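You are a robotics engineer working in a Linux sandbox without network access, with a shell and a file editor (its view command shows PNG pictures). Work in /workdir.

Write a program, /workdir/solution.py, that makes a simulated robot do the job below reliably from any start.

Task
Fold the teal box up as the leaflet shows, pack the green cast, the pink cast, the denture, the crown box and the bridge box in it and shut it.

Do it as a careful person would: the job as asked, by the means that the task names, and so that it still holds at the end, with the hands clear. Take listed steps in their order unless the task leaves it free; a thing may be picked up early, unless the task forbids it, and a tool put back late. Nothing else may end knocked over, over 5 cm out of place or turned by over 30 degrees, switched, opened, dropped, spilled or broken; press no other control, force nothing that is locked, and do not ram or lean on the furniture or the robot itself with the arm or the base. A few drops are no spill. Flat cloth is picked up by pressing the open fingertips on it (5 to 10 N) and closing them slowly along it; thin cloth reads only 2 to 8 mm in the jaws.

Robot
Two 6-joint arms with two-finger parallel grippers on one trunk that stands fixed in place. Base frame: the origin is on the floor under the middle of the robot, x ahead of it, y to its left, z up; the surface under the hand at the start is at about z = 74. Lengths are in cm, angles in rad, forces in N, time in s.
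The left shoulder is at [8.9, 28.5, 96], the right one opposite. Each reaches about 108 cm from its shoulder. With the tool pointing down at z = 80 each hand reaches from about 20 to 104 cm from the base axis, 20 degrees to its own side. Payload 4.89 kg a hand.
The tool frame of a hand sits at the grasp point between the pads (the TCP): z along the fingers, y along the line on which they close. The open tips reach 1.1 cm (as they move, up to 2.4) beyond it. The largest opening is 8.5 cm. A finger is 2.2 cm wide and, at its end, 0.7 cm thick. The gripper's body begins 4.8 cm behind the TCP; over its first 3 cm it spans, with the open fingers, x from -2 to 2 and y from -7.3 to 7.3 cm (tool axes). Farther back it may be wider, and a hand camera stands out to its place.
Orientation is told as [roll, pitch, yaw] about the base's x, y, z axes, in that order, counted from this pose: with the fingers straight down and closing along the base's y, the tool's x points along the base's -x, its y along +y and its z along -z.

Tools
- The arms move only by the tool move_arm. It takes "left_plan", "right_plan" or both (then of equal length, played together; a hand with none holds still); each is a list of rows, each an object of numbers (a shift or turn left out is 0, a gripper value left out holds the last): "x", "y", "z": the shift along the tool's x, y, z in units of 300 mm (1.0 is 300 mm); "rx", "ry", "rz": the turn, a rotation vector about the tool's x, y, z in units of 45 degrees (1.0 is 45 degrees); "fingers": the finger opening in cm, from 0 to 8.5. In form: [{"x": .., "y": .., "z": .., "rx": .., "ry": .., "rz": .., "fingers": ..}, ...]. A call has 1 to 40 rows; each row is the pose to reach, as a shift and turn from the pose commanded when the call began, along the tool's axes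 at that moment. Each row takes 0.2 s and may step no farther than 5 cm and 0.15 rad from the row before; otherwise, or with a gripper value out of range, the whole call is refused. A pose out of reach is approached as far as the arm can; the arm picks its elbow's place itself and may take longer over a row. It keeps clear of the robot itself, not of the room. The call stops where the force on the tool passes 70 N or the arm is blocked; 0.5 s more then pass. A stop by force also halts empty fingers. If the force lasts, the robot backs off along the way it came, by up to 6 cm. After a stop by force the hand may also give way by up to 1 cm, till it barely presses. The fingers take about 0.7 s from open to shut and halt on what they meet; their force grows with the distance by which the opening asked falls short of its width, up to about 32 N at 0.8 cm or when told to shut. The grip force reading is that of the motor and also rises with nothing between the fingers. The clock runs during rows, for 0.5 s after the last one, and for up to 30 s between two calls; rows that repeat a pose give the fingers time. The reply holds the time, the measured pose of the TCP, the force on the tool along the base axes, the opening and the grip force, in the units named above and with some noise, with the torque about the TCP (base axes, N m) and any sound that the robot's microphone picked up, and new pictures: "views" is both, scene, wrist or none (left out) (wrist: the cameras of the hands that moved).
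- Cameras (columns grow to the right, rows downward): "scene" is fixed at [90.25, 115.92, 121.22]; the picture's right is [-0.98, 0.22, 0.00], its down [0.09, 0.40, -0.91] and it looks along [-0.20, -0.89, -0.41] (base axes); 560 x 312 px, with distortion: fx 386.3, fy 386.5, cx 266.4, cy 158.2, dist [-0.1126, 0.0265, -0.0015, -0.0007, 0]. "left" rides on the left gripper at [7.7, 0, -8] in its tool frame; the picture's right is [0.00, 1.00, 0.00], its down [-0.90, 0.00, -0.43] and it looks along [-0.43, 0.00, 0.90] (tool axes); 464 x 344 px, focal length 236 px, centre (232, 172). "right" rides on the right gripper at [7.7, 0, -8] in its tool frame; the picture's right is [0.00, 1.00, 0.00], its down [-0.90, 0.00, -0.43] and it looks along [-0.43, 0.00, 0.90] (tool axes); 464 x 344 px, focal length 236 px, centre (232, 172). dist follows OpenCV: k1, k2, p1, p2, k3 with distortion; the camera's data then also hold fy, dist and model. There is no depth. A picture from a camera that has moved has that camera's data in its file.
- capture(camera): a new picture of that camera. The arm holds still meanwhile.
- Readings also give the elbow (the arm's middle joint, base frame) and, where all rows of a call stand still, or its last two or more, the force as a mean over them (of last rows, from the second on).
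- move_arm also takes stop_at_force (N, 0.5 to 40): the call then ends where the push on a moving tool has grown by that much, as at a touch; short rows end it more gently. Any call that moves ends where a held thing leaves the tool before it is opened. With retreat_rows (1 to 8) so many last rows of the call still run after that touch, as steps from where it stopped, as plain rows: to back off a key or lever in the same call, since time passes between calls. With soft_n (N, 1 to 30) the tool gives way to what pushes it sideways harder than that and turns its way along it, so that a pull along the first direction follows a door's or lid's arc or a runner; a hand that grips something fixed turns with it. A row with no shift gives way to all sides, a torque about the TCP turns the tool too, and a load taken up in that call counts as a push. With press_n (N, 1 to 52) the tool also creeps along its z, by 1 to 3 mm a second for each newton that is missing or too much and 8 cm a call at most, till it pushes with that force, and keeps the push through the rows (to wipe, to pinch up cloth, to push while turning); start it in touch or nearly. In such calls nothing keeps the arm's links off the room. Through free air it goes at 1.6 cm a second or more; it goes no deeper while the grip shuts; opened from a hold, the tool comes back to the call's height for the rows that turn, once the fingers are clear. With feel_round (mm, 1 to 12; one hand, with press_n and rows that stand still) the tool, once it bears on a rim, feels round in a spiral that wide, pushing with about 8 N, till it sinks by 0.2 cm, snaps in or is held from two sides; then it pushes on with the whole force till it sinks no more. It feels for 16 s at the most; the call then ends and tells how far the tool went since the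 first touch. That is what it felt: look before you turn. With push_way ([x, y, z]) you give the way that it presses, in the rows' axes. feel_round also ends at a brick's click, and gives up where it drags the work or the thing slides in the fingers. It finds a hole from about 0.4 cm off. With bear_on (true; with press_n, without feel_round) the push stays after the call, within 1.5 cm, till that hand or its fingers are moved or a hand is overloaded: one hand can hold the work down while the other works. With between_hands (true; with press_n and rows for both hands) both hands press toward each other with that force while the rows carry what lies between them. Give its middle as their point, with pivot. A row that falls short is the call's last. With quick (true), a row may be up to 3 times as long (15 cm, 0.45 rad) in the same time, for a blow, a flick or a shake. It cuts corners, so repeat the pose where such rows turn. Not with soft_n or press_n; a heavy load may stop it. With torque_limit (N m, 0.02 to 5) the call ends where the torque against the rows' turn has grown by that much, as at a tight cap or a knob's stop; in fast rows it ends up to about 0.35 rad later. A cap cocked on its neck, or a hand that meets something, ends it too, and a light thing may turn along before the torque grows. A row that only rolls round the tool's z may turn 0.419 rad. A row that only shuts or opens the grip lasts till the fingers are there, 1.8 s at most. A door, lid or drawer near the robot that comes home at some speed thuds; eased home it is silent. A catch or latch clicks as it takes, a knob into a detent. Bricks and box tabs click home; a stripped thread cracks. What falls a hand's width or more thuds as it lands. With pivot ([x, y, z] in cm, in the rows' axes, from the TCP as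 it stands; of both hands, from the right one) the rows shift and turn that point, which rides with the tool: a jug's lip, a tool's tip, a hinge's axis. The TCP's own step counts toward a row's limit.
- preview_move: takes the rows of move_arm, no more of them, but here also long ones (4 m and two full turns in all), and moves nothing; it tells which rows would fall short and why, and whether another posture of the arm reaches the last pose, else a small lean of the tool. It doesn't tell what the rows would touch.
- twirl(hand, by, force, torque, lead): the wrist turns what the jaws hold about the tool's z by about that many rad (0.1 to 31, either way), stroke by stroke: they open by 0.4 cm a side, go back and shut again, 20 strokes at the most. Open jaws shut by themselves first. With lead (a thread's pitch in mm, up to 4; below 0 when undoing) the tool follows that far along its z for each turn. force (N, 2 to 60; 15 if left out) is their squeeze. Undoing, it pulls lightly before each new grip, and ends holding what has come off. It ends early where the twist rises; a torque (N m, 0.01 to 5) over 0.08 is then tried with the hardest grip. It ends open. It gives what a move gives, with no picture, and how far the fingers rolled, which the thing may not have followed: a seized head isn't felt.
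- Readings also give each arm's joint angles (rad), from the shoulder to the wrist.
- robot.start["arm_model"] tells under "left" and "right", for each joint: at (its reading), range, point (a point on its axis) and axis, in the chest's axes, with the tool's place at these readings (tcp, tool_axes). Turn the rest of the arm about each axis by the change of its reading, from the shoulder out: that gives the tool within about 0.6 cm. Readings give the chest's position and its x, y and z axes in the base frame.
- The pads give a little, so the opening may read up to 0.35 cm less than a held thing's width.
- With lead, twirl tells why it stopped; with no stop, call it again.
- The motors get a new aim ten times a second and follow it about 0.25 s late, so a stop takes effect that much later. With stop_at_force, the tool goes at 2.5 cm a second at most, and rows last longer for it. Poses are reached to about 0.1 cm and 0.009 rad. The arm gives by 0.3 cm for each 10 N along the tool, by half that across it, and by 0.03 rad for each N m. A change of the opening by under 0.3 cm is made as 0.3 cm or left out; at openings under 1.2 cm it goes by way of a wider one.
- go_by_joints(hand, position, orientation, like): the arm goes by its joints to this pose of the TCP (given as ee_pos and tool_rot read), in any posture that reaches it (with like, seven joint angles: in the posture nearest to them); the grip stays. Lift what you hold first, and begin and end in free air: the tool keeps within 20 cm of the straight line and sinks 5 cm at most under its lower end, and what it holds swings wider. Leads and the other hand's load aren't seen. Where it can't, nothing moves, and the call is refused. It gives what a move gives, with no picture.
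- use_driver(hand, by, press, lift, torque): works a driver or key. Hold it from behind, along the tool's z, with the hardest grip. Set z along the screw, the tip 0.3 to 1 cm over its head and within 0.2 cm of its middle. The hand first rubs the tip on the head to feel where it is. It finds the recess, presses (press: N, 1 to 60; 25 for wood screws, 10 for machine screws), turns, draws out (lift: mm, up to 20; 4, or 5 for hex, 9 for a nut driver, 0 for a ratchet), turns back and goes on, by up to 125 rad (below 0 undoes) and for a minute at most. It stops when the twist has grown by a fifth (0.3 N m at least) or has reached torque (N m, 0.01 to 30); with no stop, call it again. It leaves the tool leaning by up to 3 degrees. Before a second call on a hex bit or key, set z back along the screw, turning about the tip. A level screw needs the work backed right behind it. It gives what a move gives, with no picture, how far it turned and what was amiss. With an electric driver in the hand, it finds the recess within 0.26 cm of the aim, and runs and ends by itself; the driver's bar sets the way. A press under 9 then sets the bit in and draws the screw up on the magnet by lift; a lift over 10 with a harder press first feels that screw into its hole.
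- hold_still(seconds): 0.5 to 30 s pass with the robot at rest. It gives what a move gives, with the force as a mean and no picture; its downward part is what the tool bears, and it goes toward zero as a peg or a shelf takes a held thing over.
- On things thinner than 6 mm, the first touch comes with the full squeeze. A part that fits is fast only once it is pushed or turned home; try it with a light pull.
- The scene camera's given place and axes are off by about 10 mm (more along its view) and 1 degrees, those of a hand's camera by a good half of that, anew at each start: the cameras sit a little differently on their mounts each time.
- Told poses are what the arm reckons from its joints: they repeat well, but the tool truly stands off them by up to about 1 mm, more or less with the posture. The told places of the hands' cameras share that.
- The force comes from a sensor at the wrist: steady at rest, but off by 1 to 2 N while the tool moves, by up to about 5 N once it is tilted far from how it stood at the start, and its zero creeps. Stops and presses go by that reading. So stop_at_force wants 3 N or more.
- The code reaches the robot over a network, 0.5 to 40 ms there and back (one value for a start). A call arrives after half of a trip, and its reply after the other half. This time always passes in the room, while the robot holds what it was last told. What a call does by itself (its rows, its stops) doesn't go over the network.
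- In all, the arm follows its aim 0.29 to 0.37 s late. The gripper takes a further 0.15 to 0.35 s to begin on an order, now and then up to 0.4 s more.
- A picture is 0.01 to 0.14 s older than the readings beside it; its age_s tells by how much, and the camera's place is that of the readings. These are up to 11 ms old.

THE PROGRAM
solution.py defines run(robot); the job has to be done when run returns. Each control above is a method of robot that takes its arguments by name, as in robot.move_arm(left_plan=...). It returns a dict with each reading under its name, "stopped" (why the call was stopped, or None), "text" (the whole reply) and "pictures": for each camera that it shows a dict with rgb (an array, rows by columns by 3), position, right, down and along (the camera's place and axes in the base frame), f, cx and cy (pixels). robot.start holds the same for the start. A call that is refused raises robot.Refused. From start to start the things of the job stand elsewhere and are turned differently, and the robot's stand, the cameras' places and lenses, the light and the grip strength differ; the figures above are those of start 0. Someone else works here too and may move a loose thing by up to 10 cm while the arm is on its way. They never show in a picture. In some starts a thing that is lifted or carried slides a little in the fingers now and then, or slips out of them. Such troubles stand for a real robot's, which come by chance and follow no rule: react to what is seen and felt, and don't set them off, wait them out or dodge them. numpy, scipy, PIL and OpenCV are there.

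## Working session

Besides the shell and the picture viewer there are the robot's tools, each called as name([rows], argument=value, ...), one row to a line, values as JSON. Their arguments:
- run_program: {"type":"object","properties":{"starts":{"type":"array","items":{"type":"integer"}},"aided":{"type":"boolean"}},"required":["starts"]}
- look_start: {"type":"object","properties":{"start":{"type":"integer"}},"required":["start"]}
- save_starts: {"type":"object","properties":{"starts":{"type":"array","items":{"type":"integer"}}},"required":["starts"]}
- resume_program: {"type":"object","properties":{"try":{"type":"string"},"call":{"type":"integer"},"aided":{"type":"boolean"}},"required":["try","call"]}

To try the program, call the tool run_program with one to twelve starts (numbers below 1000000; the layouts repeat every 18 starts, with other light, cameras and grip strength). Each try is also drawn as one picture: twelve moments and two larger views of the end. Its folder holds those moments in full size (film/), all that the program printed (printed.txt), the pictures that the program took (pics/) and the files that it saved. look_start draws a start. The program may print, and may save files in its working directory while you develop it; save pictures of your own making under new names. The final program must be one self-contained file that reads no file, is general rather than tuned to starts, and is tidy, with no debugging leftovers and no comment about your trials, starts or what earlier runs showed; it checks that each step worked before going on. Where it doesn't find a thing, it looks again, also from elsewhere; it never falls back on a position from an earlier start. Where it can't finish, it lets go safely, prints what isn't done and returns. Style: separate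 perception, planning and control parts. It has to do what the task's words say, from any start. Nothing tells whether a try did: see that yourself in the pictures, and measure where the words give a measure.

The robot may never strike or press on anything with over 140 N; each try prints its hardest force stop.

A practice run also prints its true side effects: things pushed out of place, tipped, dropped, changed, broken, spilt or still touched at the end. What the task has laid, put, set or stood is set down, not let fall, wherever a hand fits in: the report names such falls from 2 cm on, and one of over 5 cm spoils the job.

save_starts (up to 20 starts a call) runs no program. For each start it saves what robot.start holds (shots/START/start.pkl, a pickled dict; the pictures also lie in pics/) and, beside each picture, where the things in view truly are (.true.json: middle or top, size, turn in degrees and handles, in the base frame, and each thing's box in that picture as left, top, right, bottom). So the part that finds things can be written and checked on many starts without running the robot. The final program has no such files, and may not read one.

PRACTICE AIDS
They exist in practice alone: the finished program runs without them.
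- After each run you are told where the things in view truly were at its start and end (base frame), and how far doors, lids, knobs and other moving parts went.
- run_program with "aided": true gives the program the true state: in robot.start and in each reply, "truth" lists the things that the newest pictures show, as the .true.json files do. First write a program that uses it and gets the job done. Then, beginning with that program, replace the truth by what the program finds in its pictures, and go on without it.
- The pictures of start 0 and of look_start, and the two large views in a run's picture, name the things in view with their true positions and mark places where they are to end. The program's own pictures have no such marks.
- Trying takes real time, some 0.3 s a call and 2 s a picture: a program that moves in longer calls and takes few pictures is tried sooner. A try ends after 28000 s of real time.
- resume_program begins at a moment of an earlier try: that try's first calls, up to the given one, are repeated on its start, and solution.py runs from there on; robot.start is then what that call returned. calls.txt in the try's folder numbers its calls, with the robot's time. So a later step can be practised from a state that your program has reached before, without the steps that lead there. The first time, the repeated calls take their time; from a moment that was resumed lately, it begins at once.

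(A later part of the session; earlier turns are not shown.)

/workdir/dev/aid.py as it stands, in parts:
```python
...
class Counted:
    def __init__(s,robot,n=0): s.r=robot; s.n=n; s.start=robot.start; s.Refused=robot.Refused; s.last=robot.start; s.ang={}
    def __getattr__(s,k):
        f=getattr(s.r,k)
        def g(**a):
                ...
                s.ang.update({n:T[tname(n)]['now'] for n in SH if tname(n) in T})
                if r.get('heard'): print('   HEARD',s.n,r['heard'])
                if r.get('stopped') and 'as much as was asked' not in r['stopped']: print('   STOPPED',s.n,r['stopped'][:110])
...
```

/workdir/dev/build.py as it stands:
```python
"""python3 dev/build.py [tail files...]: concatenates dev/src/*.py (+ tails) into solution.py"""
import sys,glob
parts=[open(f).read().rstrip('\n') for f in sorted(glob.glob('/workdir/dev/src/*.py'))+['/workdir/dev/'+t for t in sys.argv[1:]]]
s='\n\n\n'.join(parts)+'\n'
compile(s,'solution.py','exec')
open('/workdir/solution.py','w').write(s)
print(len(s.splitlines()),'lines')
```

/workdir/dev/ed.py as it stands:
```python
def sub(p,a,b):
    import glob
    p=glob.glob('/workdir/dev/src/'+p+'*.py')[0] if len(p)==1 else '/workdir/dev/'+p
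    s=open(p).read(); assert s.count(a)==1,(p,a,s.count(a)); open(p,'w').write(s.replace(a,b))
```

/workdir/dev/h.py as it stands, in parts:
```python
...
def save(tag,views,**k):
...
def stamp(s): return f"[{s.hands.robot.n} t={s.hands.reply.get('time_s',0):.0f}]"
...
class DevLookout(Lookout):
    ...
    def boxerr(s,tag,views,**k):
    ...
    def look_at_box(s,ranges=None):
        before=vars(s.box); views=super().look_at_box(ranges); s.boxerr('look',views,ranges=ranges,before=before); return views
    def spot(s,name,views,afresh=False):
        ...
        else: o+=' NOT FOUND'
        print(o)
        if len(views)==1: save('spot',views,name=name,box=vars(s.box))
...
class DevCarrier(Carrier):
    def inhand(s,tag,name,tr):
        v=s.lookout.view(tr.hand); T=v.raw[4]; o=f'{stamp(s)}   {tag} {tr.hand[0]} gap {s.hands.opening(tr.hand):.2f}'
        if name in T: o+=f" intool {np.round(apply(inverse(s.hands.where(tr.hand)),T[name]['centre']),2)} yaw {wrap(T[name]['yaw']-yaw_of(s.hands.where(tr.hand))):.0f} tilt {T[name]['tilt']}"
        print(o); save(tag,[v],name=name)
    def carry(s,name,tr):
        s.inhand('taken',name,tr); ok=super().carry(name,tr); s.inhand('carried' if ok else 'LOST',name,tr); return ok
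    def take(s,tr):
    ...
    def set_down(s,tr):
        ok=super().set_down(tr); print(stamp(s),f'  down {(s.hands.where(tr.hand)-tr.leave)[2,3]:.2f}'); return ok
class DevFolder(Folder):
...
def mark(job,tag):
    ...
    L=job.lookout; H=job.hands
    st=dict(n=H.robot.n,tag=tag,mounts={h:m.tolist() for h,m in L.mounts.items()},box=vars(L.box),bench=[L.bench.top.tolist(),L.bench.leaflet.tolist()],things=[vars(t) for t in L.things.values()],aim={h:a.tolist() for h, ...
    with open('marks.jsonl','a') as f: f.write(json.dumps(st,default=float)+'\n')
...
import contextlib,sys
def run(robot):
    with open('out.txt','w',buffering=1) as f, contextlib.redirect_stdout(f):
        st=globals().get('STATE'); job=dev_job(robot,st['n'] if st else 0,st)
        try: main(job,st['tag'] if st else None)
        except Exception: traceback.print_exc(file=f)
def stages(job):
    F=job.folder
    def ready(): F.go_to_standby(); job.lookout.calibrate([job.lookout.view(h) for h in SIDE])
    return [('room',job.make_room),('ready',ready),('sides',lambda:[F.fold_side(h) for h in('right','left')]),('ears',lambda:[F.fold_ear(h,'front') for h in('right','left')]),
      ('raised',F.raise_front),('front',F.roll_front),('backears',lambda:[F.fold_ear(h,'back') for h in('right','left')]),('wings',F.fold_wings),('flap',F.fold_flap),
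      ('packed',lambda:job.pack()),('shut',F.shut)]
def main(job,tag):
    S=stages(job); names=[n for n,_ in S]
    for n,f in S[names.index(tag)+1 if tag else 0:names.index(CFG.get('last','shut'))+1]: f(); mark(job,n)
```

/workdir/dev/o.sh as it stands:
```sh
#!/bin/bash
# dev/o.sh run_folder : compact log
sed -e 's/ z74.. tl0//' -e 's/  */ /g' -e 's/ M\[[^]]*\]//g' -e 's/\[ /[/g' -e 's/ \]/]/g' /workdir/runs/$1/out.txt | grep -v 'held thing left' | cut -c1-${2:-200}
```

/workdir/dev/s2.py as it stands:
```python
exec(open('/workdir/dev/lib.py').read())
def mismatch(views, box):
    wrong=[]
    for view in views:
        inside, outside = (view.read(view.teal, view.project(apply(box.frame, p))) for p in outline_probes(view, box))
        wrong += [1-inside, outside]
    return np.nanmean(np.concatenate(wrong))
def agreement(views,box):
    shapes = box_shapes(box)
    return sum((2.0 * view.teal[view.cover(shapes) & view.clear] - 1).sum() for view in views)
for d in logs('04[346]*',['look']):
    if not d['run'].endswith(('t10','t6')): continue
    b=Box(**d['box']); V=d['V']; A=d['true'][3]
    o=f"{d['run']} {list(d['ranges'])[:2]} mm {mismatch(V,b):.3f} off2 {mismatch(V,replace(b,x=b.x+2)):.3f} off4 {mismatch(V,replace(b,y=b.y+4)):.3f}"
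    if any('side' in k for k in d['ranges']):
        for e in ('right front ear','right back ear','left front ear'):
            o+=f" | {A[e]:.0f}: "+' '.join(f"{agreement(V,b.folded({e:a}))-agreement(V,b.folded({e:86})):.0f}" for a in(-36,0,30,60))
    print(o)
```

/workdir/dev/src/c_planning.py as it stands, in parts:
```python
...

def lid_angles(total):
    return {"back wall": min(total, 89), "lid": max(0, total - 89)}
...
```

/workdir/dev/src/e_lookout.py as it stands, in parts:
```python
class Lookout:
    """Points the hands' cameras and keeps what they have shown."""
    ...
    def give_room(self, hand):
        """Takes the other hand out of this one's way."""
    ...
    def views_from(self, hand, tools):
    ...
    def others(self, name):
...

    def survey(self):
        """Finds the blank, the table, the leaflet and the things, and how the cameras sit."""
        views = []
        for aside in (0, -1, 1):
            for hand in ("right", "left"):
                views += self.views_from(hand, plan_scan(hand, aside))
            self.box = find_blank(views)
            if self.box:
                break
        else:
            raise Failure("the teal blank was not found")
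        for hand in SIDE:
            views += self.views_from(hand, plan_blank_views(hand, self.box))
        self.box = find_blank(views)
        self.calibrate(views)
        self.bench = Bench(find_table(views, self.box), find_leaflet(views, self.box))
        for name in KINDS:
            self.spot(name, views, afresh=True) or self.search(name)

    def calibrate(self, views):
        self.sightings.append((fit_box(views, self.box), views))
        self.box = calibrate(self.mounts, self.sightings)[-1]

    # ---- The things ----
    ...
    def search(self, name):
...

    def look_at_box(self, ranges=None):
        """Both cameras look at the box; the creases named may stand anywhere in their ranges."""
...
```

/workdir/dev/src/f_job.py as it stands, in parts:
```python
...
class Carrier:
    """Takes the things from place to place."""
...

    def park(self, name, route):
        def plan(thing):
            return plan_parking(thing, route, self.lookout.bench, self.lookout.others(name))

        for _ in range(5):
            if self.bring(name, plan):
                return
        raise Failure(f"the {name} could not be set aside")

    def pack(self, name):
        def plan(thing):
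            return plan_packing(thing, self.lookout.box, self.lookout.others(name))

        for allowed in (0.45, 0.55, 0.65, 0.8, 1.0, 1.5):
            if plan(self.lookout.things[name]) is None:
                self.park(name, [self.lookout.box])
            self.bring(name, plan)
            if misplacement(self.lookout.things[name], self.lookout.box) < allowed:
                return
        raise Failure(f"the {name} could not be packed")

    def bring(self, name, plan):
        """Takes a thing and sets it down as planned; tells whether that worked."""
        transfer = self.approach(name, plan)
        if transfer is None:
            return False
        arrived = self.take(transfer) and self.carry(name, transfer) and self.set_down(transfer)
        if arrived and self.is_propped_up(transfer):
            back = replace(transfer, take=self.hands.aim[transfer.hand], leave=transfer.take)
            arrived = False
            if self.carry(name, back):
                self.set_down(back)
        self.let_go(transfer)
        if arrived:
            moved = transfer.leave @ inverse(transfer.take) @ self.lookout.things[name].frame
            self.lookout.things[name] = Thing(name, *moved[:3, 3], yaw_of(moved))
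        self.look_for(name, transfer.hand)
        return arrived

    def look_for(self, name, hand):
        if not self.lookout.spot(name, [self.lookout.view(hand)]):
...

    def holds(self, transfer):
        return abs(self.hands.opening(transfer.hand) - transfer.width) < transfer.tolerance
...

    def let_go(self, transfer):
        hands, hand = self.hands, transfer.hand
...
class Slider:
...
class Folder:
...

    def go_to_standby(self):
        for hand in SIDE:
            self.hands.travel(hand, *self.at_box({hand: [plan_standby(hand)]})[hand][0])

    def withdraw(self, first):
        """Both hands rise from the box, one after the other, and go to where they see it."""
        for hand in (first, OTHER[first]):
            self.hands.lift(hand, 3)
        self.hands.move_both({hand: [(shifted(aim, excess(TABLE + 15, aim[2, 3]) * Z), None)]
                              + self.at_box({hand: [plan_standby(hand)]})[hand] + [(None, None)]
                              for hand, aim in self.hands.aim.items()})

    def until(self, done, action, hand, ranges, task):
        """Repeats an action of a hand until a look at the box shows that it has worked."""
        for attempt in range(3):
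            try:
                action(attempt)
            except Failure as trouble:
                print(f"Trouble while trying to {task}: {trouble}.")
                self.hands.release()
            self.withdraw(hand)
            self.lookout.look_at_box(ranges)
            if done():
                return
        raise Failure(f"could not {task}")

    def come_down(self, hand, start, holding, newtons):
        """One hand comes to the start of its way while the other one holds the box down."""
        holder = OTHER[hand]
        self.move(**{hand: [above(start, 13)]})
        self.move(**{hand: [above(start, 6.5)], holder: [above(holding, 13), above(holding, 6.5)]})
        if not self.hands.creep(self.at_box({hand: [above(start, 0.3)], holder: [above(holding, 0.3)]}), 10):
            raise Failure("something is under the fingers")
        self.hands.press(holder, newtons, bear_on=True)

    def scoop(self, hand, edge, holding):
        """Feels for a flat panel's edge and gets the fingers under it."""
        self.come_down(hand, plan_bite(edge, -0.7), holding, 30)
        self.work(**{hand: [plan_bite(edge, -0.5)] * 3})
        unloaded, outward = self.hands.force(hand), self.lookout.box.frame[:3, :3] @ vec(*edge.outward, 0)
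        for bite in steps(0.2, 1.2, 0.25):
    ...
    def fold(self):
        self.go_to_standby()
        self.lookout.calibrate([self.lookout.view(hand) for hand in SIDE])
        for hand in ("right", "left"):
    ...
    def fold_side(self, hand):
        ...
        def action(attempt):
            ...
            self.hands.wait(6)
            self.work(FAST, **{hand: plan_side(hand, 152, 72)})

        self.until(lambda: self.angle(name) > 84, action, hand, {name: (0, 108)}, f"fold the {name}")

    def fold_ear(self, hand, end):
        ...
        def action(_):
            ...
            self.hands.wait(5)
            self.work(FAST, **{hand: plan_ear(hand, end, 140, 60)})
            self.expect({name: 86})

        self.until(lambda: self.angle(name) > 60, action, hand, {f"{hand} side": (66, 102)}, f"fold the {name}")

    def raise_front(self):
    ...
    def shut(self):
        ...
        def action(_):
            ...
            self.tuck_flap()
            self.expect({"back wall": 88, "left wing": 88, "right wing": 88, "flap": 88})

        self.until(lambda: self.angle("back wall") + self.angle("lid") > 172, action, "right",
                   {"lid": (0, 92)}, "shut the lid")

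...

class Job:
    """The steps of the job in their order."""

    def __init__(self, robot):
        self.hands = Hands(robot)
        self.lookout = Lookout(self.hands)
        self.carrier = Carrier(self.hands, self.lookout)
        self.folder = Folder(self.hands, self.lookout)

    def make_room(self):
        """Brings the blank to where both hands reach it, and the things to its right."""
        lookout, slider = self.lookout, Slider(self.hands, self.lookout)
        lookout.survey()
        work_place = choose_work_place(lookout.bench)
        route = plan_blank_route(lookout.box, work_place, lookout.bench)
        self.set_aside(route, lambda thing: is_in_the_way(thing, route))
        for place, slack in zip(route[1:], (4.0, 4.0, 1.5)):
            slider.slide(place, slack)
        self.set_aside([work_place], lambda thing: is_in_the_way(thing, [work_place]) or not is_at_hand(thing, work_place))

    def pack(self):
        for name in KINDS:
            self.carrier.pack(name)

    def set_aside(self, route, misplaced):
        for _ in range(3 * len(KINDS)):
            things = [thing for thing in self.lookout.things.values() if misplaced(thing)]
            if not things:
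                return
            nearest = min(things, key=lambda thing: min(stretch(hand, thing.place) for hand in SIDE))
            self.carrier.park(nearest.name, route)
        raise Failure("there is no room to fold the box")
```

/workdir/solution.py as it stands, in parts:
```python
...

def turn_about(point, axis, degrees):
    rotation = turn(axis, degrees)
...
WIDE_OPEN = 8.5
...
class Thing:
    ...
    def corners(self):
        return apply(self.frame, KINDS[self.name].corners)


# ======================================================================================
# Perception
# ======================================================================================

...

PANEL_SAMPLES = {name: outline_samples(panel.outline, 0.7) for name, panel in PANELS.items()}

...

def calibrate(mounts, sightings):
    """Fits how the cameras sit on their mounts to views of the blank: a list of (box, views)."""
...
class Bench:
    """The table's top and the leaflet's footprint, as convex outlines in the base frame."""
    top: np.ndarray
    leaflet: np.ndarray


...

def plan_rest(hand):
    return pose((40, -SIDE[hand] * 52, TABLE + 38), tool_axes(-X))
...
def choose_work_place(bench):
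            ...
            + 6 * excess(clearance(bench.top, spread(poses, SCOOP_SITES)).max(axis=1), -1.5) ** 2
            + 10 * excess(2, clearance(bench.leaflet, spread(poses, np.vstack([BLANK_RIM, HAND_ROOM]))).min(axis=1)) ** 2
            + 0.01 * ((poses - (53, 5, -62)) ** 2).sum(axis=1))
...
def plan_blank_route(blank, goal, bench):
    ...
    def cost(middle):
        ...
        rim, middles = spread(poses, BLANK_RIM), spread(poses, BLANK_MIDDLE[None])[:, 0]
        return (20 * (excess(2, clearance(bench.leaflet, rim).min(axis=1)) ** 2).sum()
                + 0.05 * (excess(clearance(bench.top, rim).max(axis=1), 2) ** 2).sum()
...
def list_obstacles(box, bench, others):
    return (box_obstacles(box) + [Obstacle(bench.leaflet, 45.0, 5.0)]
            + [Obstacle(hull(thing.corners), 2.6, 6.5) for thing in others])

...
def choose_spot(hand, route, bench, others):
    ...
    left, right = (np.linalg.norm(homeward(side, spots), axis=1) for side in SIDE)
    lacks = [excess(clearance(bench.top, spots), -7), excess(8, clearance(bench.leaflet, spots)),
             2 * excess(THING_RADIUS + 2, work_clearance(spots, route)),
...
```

```bash
cd /workdir/dev; cp -r src src_old2; cat > /tmp/e.py <<'E'
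exec(open('/workdir/dev/ed.py').read())
# ---- perception
sub('b','''def calibrate(mounts, sightings):''','''def mismatch(views, box):
    """The share of the box's outline that the views don't bear out."""
    wrong = []
    for view in views:
        inside, outside = (view.read(view.teal, view.project(apply(box.frame, points)))
                           for points in outline_probes(view, box))
        wrong += [1 - inside, outside]
    wrong = np.concatenate(wrong)
    return np.nansum(wrong) / max(np.isfinite(wrong).sum(), 1)


def locate_box(views, guess, ranges):
    """The box near a guess, or where it has been pushed to; the creases named may have any angle in their ranges."""
    def refined(box):
        for name, (least, most) in [*ranges.items()] * 2:
            box = search_angle(views, box, name, steps(least, most, 6))
        return fit_box(views, search_box(views, box, 2, 5), tuple(ranges))

    boxes = [refined(guess)]
    if mismatch(views, boxes[0]) > GOOD_MATCH:
        boxes += [refined(search_box(views, box, 12, 30)) for box in (guess, boxes[0])]
    return min(boxes, key=lambda box: mismatch(views, box))


def calibrate(mounts, sightings):''')
sub('b','''PANEL_SAMPLES = {''','''GOOD_MATCH, POOR_MATCH = 0.12, 0.25
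PANEL_SAMPLES = {''')
sub('b','''    """The table's top and the leaflet's footprint, as convex outlines in the base frame."""
    top: np.ndarray
    leaflet: np.ndarray
''','''    """The table's top and the leaflet's footprint (None if there is none), as outlines in the base frame."""
    top: np.ndarray
    leaflet: np.ndarray

    def from_leaflet(self, points):
        return np.full(points.shape[:-1], np.inf) if self.leaflet is None else clearance(self.leaflet, points)
''')
# ---- planning
sub('c','''            + 10 * excess(2, clearance(bench.leaflet, spread(poses, np.vstack([BLANK_RIM, HAND_ROOM]))).min(axis=1)) ** 2''',
'''            + 10 * excess(2, bench.from_leaflet(spread(poses, np.vstack([BLANK_RIM, HAND_ROOM]))).min(axis=1)) ** 2''')
sub('c','clearance(bench.leaflet, rim)','bench.from_leaflet(rim)')
sub('c','clearance(bench.leaflet, spots)','bench.from_leaflet(spots)')
sub('c','''    return (box_obstacles(box) + [Obstacle(bench.leaflet, 45.0, 5.0)]
            + [Obstacle(hull(thing.corners), 2.6, 6.5) for thing in others])''',
'''    leaflet = [] if bench.leaflet is None else [Obstacle(bench.leaflet, 45.0, 5.0)]
    return box_obstacles(box) + leaflet + [Obstacle(hull(thing.corners), 2.6, 6.5) for thing in others]''')
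sub('c','''def plan_rest(hand):''','''def plan_inside_view(tool, box):
    """The camera above the box's middle, where no wall hides anything; the tool is not turned."""
    return tool_at(apply(box.frame, (0, -1, 0)), tool_axes(tool[:3, 0] * (1, 1, 0)), CAMERA_PLACE + (-3.5, 0, 28))


def plan_rest(hand):''')
# ---- lookout
s=open('src/e_lookout.py').read()
a=s.index('    def survey(self):'); b=s.index('    def calibrate(self, views):')
s=s[:a]+'''    def survey(self):
        """Finds the blank, the table, the leaflet and the things, and how the cameras sit."""
        views = []
        for aside in (0, -1, 1):
            for hand in ("right", "left"):
                views += self.views_from(hand, plan_scan(hand, aside))
            blank = find_blank(views)
            if blank is None:
                continue
            for hand in SIDE:
                views += self.views_from(hand, plan_blank_views(hand, blank))
            self.box = find_blank(views) or blank
            self.calibrate(views)
            self.bench = Bench(find_table(views, self.box), find_leaflet(views, self.box))
            if self.bench.leaflet is not None:
                break
        if self.box is None:
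            raise Failure("the teal blank was not found")
        for name in KINDS:
            if not self.spot(name, views, afresh=True):
                self.search(name)

'''+s[b:]
a=s.index('    def look_at_box(self')
s=s[:a]+'''    def go_to_standby(self):
        for hand in SIDE:
            self.hands.travel(hand, *placed(self.box.frame, [plan_standby(hand)])[0])

    def look_at_box(self, ranges):
        """Both cameras look at the box from their standby, and from elsewhere if it isn't there."""
        for _ in range(3):
            views = [self.view(hand) for hand in SIDE]
            before, self.box = self.box, locate_box(views, self.box, ranges)
            if mismatch(views, self.box) > POOR_MATCH:
                views = [view for hand in SIDE for view in self.views_from(hand, plan_blank_views(hand, before))]
                self.box = locate_box(views, before, ranges)
            elif is_near(self.box.frame, before.frame):
                return
            self.go_to_standby()
        raise Failure("the box was not found")

    def find_box_again(self):
        self.go_to_standby()
        self.look_at_box({"back wall": (24, 72)})

    def has_box_stayed(self, view):
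        return mismatch([view], self.box) < POOR_MATCH

    def look_into_box(self, hand):
        """Sees where the things in the box lie, and looks for those that aren't there."""
        def look():
            self.give_room(hand)
            self.hands.travel(hand, plan_inside_view(self.hands.aim[hand], self.box), WIDE_OPEN)
            return self.view(hand)

        names = [name for name, thing in self.things.items() if is_inside(thing, self.box)]
        view, before = look(), self.box
        if not self.has_box_stayed(view):
            self.find_box_again()
            for name in names:
                self.things[name] = self.things[name].moved(self.box.frame @ inverse(before.frame))
            view = look()
        for name in names:
            if not self.spot(name, [view]):
                self.search(name)
'''
open('src/e_lookout.py','w').write(s)
sub('a','''        return apply(self.frame, KINDS[self.name].corners)
''','''        return apply(self.frame, KINDS[self.name].corners)

    def moved(self, motion):
        frame = motion @ self.frame
        return Thing(self.name, *frame[:3, 3], yaw_of(frame))
''')
# ---- job
s=open('src/f_job.py').read()
a=s.index('    def park(self'); b=s.index('    def look_for(self')
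s=s[:a]+'''    def park(self, name, route):
        """Sets a thing down clear of the box's route."""
        def plan(thing):
            return plan_parking(thing, route, self.lookout.bench, self.lookout.others(name))

        for _ in range(5):
            if self.bring(name, plan):
                return
        raise Failure(f"the {name} could not be set aside")

    def pack(self, name):
        """Sets a thing in its place in the box; each new attempt allows it to be farther off."""
        def plan(thing):
            return plan_packing(thing, self.lookout.box, self.lookout.others(name))

        for allowed in (0.45, 0.55, 0.65, 0.8, 1.0, 1.3, 2.0, 3.0):
            if plan(self.lookout.things[name]) is None:
                self.park(name, [self.lookout.box])
            arrived = self.bring(name, plan, prop=0.7 if allowed < 1.0 else 2.7)
            if arrived and misplacement(self.lookout.things[name], self.lookout.box) < allowed:
                return
        raise Failure(f"the {name} could not be packed")

    def bring(self, name, plan, prop=0.7):
        """Takes a thing and sets it down as planned; tells whether that worked.

        A thing that touches down higher than prop, or whose box has gone, is taken back.
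        """
        lookout = self.lookout
        transfer = self.approach(name, plan)
        if transfer is None:
            return False
        hand, goal = transfer.hand, lookout.things[name].moved(transfer.leave @ inverse(transfer.take))
        carried = self.take(transfer) and self.carry(name, transfer)
        box_gone = carried and is_inside(goal, lookout.box) and not lookout.has_box_stayed(lookout.view(hand))
        arrived = carried and not box_gone and self.set_down(transfer) < prop and self.is_loaded(hand)
        if not arrived and self.is_loaded(hand):
            self.carry(name, replace(transfer, take=self.hands.aim[hand], leave=transfer.take))
            self.set_down(replace(transfer, leave=transfer.take))
        self.let_go(transfer)
        if arrived:
            lookout.things[name] = goal
        if box_gone:
            lookout.find_box_again()
        elif arrived and is_inside(goal, lookout.box):
            lookout.look_into_box(hand)
        else:
            self.look_for(name, hand)
        return arrived

'''+s[b:]
a=s.index('    def holds(self'); b=s.index('    def let_go(self')
s=s[:a]+'''    def is_loaded(self, hand):
        return self.hands.gap[hand] == 0 and self.hands.opening(hand) > 1.5

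    def take(self, transfer):
        hands, hand = self.hands, transfer.hand
        around = (transfer.take, min(transfer.width + transfer.play, WIDE_OPEN))
        hands.move(hand, [backed_off(around, 8)] * 2 + [backed_off(around, 5.5)] * 2)
        if not hands.creep({hand: [around]}):
            return False
        hands.set_gap(hand, 0.0)
        if abs(hands.opening(hand) - transfer.width) < transfer.tolerance:
            return True
        hands.set_gap(hand, around[1])
        return False

    def carry(self, name, transfer):
        """Tells whether the thing got to above its goal."""
        lookout, hands, hand = self.lookout, self.hands, transfer.hand
        way = plan_carry(transfer, lookout.bench, list_obstacles(lookout.box, lookout.bench, lookout.others(name)))
        if not hands.follow({hand: way}, CARRYING, carrying=True):
            hands.wait(1)
        return is_near(hands.where(hand), way[-1][0]) and self.is_loaded(hand)

    def set_down(self, transfer):
        """Lowers the hand till its load touches; tells how far above the planned height that was."""
        hands, hand = self.hands, transfer.hand
        here = hands.aim[hand]
        lowest = transfer.leave if is_near(at_level(here, transfer.leave), transfer.leave) else here
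        hands.creep({hand: [(shifted(at_level(lowest, transfer.leave), -0.3 * Z), None)]}, 3.5)
        hands.aim[hand] = hands.where(hand)
        return (hands.where(hand) - transfer.leave)[2, 3]

'''+s[b:]
s=s.replace('''    def go_to_standby(self):
        for hand in SIDE:
            self.hands.travel(hand, *self.at_box({hand: [plan_standby(hand)]})[hand][0])

''','').replace('self.go_to_standby()\n        self.lookout.look_at_box({"back wall": (24, 72)})','self.lookout.find_box_again()').replace('self.go_to_standby()','self.lookout.go_to_standby()')
a=s.index('class Job:')
s=s[:a]+'''class Job:
    """The steps of the job in their order."""

    def __init__(self, robot):
        self.hands = Hands(robot)
        self.lookout = Lookout(self.hands)
        self.carrier = Carrier(self.hands, self.lookout)
        self.folder = Folder(self.hands, self.lookout)

    def make_room(self):
        """Brings the blank to where both hands reach it, and the things to its right."""
        lookout, slider = self.lookout, Slider(self.hands, self.lookout)
        lookout.survey()
        goal = choose_work_place(lookout.bench)
        route = plan_blank_route(lookout.box, goal, lookout.bench)
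        self.set_aside(route, lambda thing: is_in_the_way(thing, route))
        for place, slack in zip(route[1:], (4.0, 4.0, 1.5)):
            slider.slide(place, slack)
        self.set_aside([goal], lambda thing: is_in_the_way(thing, [goal]) or not is_at_hand(thing, goal))

    def set_aside(self, route, misplaced):
        for _ in range(3 * len(KINDS)):
            things = [thing for thing in self.lookout.things.values() if misplaced(thing)]
            if not things:
                return
            nearest = min(things, key=lambda thing: min(stretch(hand, thing.place) for hand in SIDE))
            self.carrier.park(nearest.name, route)
        raise Failure("there is no room to fold the box")

    def unpacked(self):
        things, box = self.lookout.things, self.lookout.box
        return [name for name in KINDS if name not in things or not is_inside(things[name], box)]

    def pack(self):
        for _ in range(2 * len(KINDS)):
            if not self.unpacked():
                return
            self.carrier.pack(self.unpacked()[0])
        raise Failure("the things do not stay in the box")

    def stop_safely(self):
        """Sets down what a hand still carries and takes the hands away."""
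        for hand in SIDE:
            if self.carrier.is_loaded(hand):
                self.hands.creep({hand: [(shifted(self.hands.aim[hand], -25 * Z), None)]}, 3.5)
        self.hands.release()
        for hand in SIDE:
            aim = self.hands.aim[hand]
            self.hands.follow({hand: [(shifted(aim, excess(TRAVEL_HEIGHT, aim[2, 3]) * Z), None)]}, SLOW)
'''
open('src/f_job.py','w').write(s)
open('src/g_run.py','w').write('''def run(robot):
    job = Job(robot)
    to_do = {"making room": job.make_room, "folding the box": job.folder.fold, "packing": job.pack,
             "shutting the box": job.folder.shut}
    try:
        for name, step in list(to_do.items()):
            step()
            del to_do[name]
        print("The box is folded, packed and shut.")
    except (Failure, robot.Refused) as trouble:
        print(f"Stopped: {trouble}. Not done: {', '.join(to_do)}. Not packed: {', '.join(job.unpacked()) or 'nothing'}.")
        job.stop_safely()
''')
sub('a','''def turn_about(point''','''def at_level(matrix, other):
    """A pose raised or lowered to the height of another one."""
    return shifted(matrix, (other - matrix)[2, 3] * Z)


def turn_about(point''')
sub('f','''            self.work(FAST, **{hand: plan_side(hand, 152, 72)})
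''','''            self.work(FAST, **{hand: plan_side(hand, 152, 72)})
            self.expect({f"{hand} {end} ear": -35 for end in ("front", "back")})
''')
sub('f','''        self.until(lambda: self.angle(name) > 60, action, hand, {f"{hand} side": (66, 102)}, f"fold the {name}")
''','''        self.until(lambda: self.angle(name) > 45, action, hand,
                   {f"{hand} side": (66, 102), name: (-42, 90)}, f"fold the {name}")
        self.expect({name: 86})
''')
sub('f','''            self.work(FAST, **{hand: plan_ear(hand, end, 140, 60)})
            self.expect({name: 86})
''','''            self.work(FAST, **{hand: plan_ear(hand, end, 140, 60)})
''')
sub('f','''        self.until(lambda: self.angle("back wall") + self.angle("lid") > 172, action, "right",
                   {"lid": (0, 92)}, "shut the lid")''','''        self.until(lambda: self.angle("lid") > 84 and min(map(self.angle, tucked)) > 70, action, "right",
                   {"lid": (0, 92), **{name: (40, 88) for name in tucked}}, "shut the lid")''')
sub('f','''        self.lookout.find_box_again()

        def action(_):
            self.sweep_lid()''','''        tucked = ("left wing", "right wing", "flap")
        self.lookout.find_box_again()

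        def action(_):
            self.sweep_lid()''')
sub('f','''{"back wall": 88, "left wing": 88, "right wing": 88, "flap": 88}''','''{name: 88 for name in ("back wall", *tucked)}''')
# ---- harness
sub('h.py','''        before=vars(s.box); views=super().look_at_box(ranges); s.boxerr('look',views,ranges=ranges,before=before); return views''',
'''        before=vars(s.box); s.kept=[]; old=s.view; s.view=lambda h:(s.kept.append(old(h)),s.kept[-1])[1]
        try: super().look_at_box(ranges)
        finally: del s.view; s.boxerr('look',s.kept[-2:],ranges=ranges,before=before); print(f'    mm {mismatch(s.kept[-2:],s.box):.2f} {len(s.kept)}v') if len(s.kept)>2 or mismatch(s.kept,s.box)>.06 else 0
    def has_box_stayed(s,view):
        m=mismatch([view],s.box); save('stayed',[view],box=vars(s.box))
        if m>.1: print(f'    stayed mm {m:.2f}')
        return super().has_box_stayed(view)''')
sub('h.py','''        ok=super().set_down(tr); print(stamp(s),f'  down {(s.hands.where(tr.hand)-tr.leave)[2,3]:.2f}'); return ok''','''        d=super().set_down(tr); print(stamp(s),f'  down {d:.2f}'); return d''')
sub('h.py','F.go_to_standby()','job.lookout.go_to_standby()')
sub('h.py','L.bench.leaflet.tolist()','None if L.bench.leaflet is None else L.bench.leaflet.tolist()')
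sub('h.py','''        s.inhand('taken',name,tr); ok=super().carry(name,tr); s.inhand('carried' if ok else 'LOST',name,tr); return ok''',
'''        s.inhand('taken',name,tr,False); ok=super().carry(name,tr); s.inhand('carried' if ok else 'LOST',name,tr,not ok); return ok''')
sub('h.py','''    def inhand(s,tag,name,tr):
        v=s.lookout.view(tr.hand); T=v.raw[4]; o=''','''    def inhand(s,tag,name,tr,pic):
        if pic: save(tag,[s.lookout.view(tr.hand)],name=name)
        T=things(s.hands.robot.last); o=''')
sub('h.py','''        print(o); save(tag,[v],name=name)''','''        print(o)''')
sub('aid.py','''                if r.get('heard')''','''                for n in list(KINDS)+['teal box']:
                    if n not in T: continue
                    p=np.array(T[n]['centre'],float); q=s.at.get(n); s.at[n]=p
                    near=min([np.linalg.norm(np.array(r[h+'_ee_pos'])-p) for h in SIDE if h+'_ee_pos' in r] or [99])
                    if q is not None and np.linalg.norm(p-q)>1 and near>(15 if n=='teal box' else 4.5): print('   MOVED',s.n,n,q,p,'tilt',T[n]['tilt'],f'hand {near:.0f}')
                if r.get('heard')''')
sub('aid.py','s.ang={}\n','s.ang={}; s.at={}\n')
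E
python3 /tmp/e.py && cd /workdir && python3 dev/go.py && python3 -m pyflakes solution.py 2>/dev/null | head
```

```text
2326 lines
```

```bash
cd /workdir; python3 dev/go.py 044_start10 flap
```

```text
2326 lines
resume runs/044_start10 call 302
```

resume_program(try="runs/044_start10", call=302, aided=true)

```text
start 10: the program ran to its end; ended at 964 s after 146 calls; force stops 0; side effects: none; picture: runs/047_start10/film.png
truly, at the start (base frame, cm): teal box middle [76.0, 34.3, 74.1], turned -15.0 degrees; green cast middle [106.1, 68.1, 75.3], turned 134.0 degrees; teal box inside top [76.0, 34.5, 74.3], turned -15.0 degrees; pink cast middle [107.3, 48.9, 75.3], turned -176.0 degrees; denture middle [67.4, -4.4, 75.0], turned -79.0 degrees; crown box middle [46.0, 8.7, 75.1], turned 37.0 degrees; bridge box middle [53.0, 3.4, 75.1], turned 97.0 degrees; teal box inner wall middle [71.6, 17.8, 74.1], turned to -0.0 degrees (shut 90.0, open 0.0); teal box wall top middle [72.4, 20.8, 74.1], turned to -0.0 degrees (shut 90.0, open 0.0); teal box left side middle [64.0, 37.5, 74.1], turned to 0.0 degrees (shut 90.0, open 0.0); teal box left back ear middle [66.7, 47.9, 74.1], turned to 0.0 degrees (shut 90.0, open 0.0); teal box left front ear middle [61.3, 27.1, 74.1], turned to -0.0 degrees (shut 90.0, open 0.0); teal box front wall middle [73.2, 23.7, 74.1], turned to -0.0 degrees (shut 90.0, open 0.0); teal box left lid wing middle [70.6, 58.1, 74.1], turned to 0.0 degrees (shut 90.0, open 0.0); teal box back wall middle [78.8, 44.9, 74.1], turned to -0.0 degrees (shut 90.0, open 0.0); teal box right front ear middle [85.2, 20.7, 74.1], turned to -0.0 degrees (shut 90.0, open 0.0)
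truly, at the end (base frame, cm): teal box left lid wing middle [47.1, 21.6, 77.7], turned to 88.1 degrees (shut 90.0, open 0.0); teal box right lid wing middle [57.2, 6.1, 77.7], turned to 88.1 degrees (shut 90.0, open 0.0); teal box left side middle [46.6, 21.8, 76.9], turned to 90.0 degrees (shut 90.0, open 0.0); teal box right side middle [57.1, 5.6, 76.9], turned to 89.9 degrees (shut 90.0, open 0.0); teal box lid middle [52.5, 14.1, 79.8], turned to 91.4 degrees (shut 90.0, open 0.0); teal box wall top middle [45.3, 9.4, 79.6], turned to 92.7 degrees (shut 90.0, open 0.0); teal box back wall middle [58.8, 18.2, 76.9], turned to 87.6 degrees (shut 90.0, open 0.0); teal box lid flap middle [46.0, 9.8, 77.6], turned to 88.2 degrees (shut 90.0, open 0.0); teal box inner wall middle [45.6, 9.6, 76.9], turned to 86.6 degrees (shut 90.0, open 0.0); teal box front wall middle [45.0, 9.2, 76.9], turned to 89.5 degrees (shut 90.0, open 0.0); leaflet middle [94.5, 12.5, 87.3], turned -135.0 degrees
truly, parts that move: teal box inner wall turns from 90 (shut) to 0 (open) degrees: -0 at the start, -0 to 86.6 on the way, 86.6 at the end; teal box wall top turns from 90 (shut) to 0 (open) degrees: -0 at the start, -0 to 92.7 on the way, 92.7 at the end; teal box left side turns from 90 (shut) to 0 (open) degrees: 0 at the start, 0 to 90 on the way, 90 at the end; teal box left back ear turns from 90 (shut) to 0 (open) degrees: 0 at the start, 0 to 90 on the way, 89.5 at the end; teal box left front ear turns from 90 (shut) to 0 (open) degrees: -0 at the start, -0 to -0 on the way, -0 at the end; teal box front wall turns from 90 (shut) to 0 (open) degrees: -0 at the start, -0 to 90.5 on the way, 89.5 at the end; teal box left lid wing turns from 90 (shut) to 0 (open) degrees: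 0 at the start, 0 to 103.2 on the way, 88.1 at the end; teal box back wall turns from 90 (shut) to 0 (open) degrees: -0 at the start, -0 to 90.4 on the way, 87.6 at the end
```

```bash
cd /workdir; dev/o.sh 047_start10 220
```

```text
[305 t=621] spot green cast 1v true 66.1,-9.3,74.0,79 tilt 0 err 0.13,0.02,-1 m0.09
[308 t=628] taken r gap 5.00 intool [0.12 -0.05 2.16] yaw 180 tilt 0
[309 t=635] carried r gap 5.00 intool [0.03 -0.07 2.19] yaw -180 tilt 0
[311 t=639] down -0.02
[315 t=644] spot green cast 1v true 56.1,15.5,74.3,48 tilt 0 err 0.10,0.08,-2 m0.11 inbox 0.03,-0.16,0 mis 0.26
[317 t=648] spot pink cast 1v true 52.8,-13.6,74.0,130 tilt 0 err -0.08,-0.03,2 m0.09
[320 t=655] taken r gap 5.08 intool [-0.09 0.06 2.12] yaw -2 tilt 0
[321 t=663] carried r gap 5.08 intool [-0.01 -0.01 2.12] yaw -2 tilt 1
 stayed mm 0.12
[323 t=667] down -0.05
[327 t=672] spot green cast 1v true 56.1,15.5,74.3,48 tilt 0 err 0.02,0.19,-2 m0.07 inbox 0.03,-0.16,0 mis 0.24
[327 t=672] spot pink cast 1v true 57.5,10.2,74.3,-92 tilt 0 err -0.08,0.22,-1 m0.12 inbox -0.02,0.07,-2 mis 0.27
[329 t=675] spot denture 1v true 73.1,-21.0,74.0,118 tilt 0 err 0.10,-0.08,-1 m0.07
[332 t=682] taken r gap 6.28 intool [-1.12 0.01 1.69] yaw -89 tilt 0
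[333 t=689] carried r gap 6.28 intool [-1.12 -0.03 1.72] yaw -89 tilt 0
[335 t=693] down -0.06
[339 t=698] spot green cast 1v true 56.1,15.5,74.3,48 tilt 0 err 0.06,0.05,-3 m0.07 inbox 0.03,-0.16,0 mis 0.26
[339 t=698] spot pink cast 1v true 57.5,10.2,74.3,-92 tilt 0 err 0.01,0.03,-1 m0.13 inbox -0.02,0.07,-2 mis 0.19
[339 t=698] spot denture 1v true 48.6,13.2,74.3,119 tilt 0 err 0.10,0.05,1 m0.08 inbox -0.09,0.05,0 mis 0.17
[341 t=702] spot crown box 1v true 84.1,-20.0,74.0,-60 tilt 0 err -0.15,-0.06,2 m0.09
[344 t=709] taken r gap 4.19 intool [-0.08 0.01 2.23] yaw 180 tilt 0
[345 t=716] carried r gap 4.19 intool [0.03 -0.04 2.29] yaw -180 tilt 0
 stayed mm 0.15
[347 t=720] down 0.00
[351 t=725] spot green cast 1v true 56.1,15.5,74.3,48 tilt 0 err -0.03,0.12,-2 m0.08 inbox 0.03,-0.16,0 mis 0.15
[351 t=725] spot pink cast 1v true 57.5,10.2,74.3,-92 tilt 0 err -0.19,0.17,-2 m0.13 inbox -0.02,0.07,-2 mis 0.29
[351 t=725] spot denture 1v true 48.6,13.2,74.3,119 tilt 0 err 0.01,0.17,-0 m0.07 inbox -0.09,0.05,0 mis 0.07
[351 t=725] spot crown box 1v true 51.0,19.1,74.3,121 tilt 0 err -0.06,0.26,0 m0.07 inbox 0.02,-0.04,0 mis 0.25
[353 t=729] spot bridge box 1v true 72.1,-32.0,74.0,31 tilt 0 err 0.03,-0.04,0 m0.10
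[356 t=736] taken r gap 3.80 intool [0.09 -0.06 2.3] yaw -180 tilt 0
[357 t=743] carried r gap 3.80 intool [0. -0.02 2.29] yaw -180 tilt 0
[359 t=747] down 0.02
[363 t=752] spot green cast 1v true 56.1,15.5,74.3,48 tilt 0 err 0.03,0.06,-3 m0.08 inbox 0.03,-0.16,0 mis 0.25
[363 t=752] spot pink cast 1v true 57.5,10.2,74.3,-92 tilt 0 err 0.04,0.11,-1 m0.15 inbox -0.02,0.07,-2 mis 0.22
[363 t=752] spot denture 1v true 48.6,13.2,74.3,119 tilt 0 err 0.08,0.08,-0 m0.07 inbox -0.09,0.05,0 mis 0.09
[363 t=752] spot crown box 1v true 51.0,19.1,74.3,121 tilt 0 err 0.07,0.10,0 m0.10 inbox 0.02,-0.04,0 mis 0.16
[363 t=752] spot bridge box 1v true 52.3,7.4,74.3,32 tilt 0 err 0.09,0.05,-0 m0.09 inbox -0.07,0.07,0 mis 0.18
[363 t=752] ==== MARK packed 05:02:12
[367 t=759] look box 52.6,12.7,-59.6 err -0.07,0.27,0.3 | true LS=90 RS=90 LFE=90 RFE=90 LBE=86 RBE=86 FW=90 WT=93 IW=86 BW=36 FLAP=53 LW=52 RW=48 | seen BW=37
 MOVED 379 green cast [56. 15.4 75.6] [55.5 16.3 75.6] tilt 0 hand 15
 MOVED 379 pink cast [57.7 10.1 75.6] [57. 10.9 75.6] tilt 0 hand 11
 MOVED 379 denture [48.6 12.7 75.3] [48. 13.8 75.3] tilt 0 hand 15
 MOVED 379 crown box [50.7 18.6 75.4] [50.3 19.7 75.4] tilt 0 hand 16
 MOVED 379 bridge box [52.6 7. 75.4] [51.9 8. 75.4] tilt 0 hand 11
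[394 t=830] look box 52.3,13.8,-58.4 err -0.08,0.15,0.1 | true LS=90 RS=90 LFE=90 RFE=90 LBE=90 RBE=90 FW=90 WT=93 IW=87 BW=88 LID=91 FLAP=88 LW=88 RW=88 | seen LID=91 FLAP=56 LW=81 RW=79
[421 t=897] look box 52.1,13.7,-57.4 err -0.09,0.17,-0.1 | true LS=90 RS=90 LFE=90 RFE=90 LBE=90 RBE=90 FW=90 WT=93 IW=87 BW=88 LID=91 FLAP=88 LW=88 RW=88 | seen LID=91 FLAP=55 LW=81 RW=79
[448 t=964] look box 51.9,13.7,-57.1 err -0.03,0.18,0.1 | true LS=90 RS=90 LFE=90 RFE=90 LBE=90 RBE=90 FW=90 WT=93 IW=87 BW=88 LID=91 FLAP=88 LW=88 RW=88 | seen LID=91 FLAP=54 LW=80 RW=80
Traceback (most recent call last):
 File "solution.py", line 2313, in run
 try: main(job,st['tag'] if st else None)
 ~~~~^^^^^^^^^^^^^^^^^^^^^^^^^^^^^^^
 File "solution.py", line 2323, in main
 for n,f in S[names.index(tag)+1 if tag else 0:names.index(CFG.get('last','shut'))+1]: f(); mark(job,n)
 ~^^
 File "solution.py", line 2070, in shut
 self.until(lambda: self.angle("lid") > 84 and min(map(self.angle, tucked)) > 70, action, "right",
 ~~~~~~~~~~^^^^^^^^^^^^^^^^^^^^^^^^^^^^^^^^^^^^^^^^^^^^^^^^^^^^^^^^^^^^^^^^^^^^^^^^^^^^^^^^^^^^^^^
 File "solution.py", line 1889, in until
 raise Failure(f"could not {task}")
<run_path>.Failure: could not shut the lid
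```

```bash
cd /workdir/dev; cat > /tmp/e.py <<'E'
exec(open('/workdir/dev/ed.py').read())
sub('f','''        self.until(lambda: self.angle("lid") > 84 and min(map(self.angle, tucked)) > 70, action, "right",
                   {"lid": (0, 92), **{name: (40, 88) for name in tucked}}, "shut the lid")''',
'''        self.until(lambda: all(self.angle(name) > least for name, least in SHUT.items()), action, "right",
                   {name: (0, 90) for name in SHUT}, "shut the lid")''')
sub('f','''        tucked = ("left wing", "right wing", "flap")
''','')
sub('f','''{name: 88 for name in ("back wall", *tucked)}''','''{name: 88 for name in ("back wall", *SHUT)}''')
sub('c','''def lid_angles(total):''','''SHUT = {"lid": 84, "left wing": 65, "right wing": 65, "flap": 42}


def lid_angles(total):''')
sub('aid.py',"near>(15 if n=='teal box' else 4.5)","near>(15 if n=='teal box' else 4.5) and s.ang.get('lid',0)<10")
E
python3 /tmp/e.py && cd /workdir && python3 dev/go.py
```

```text
2328 lines
```

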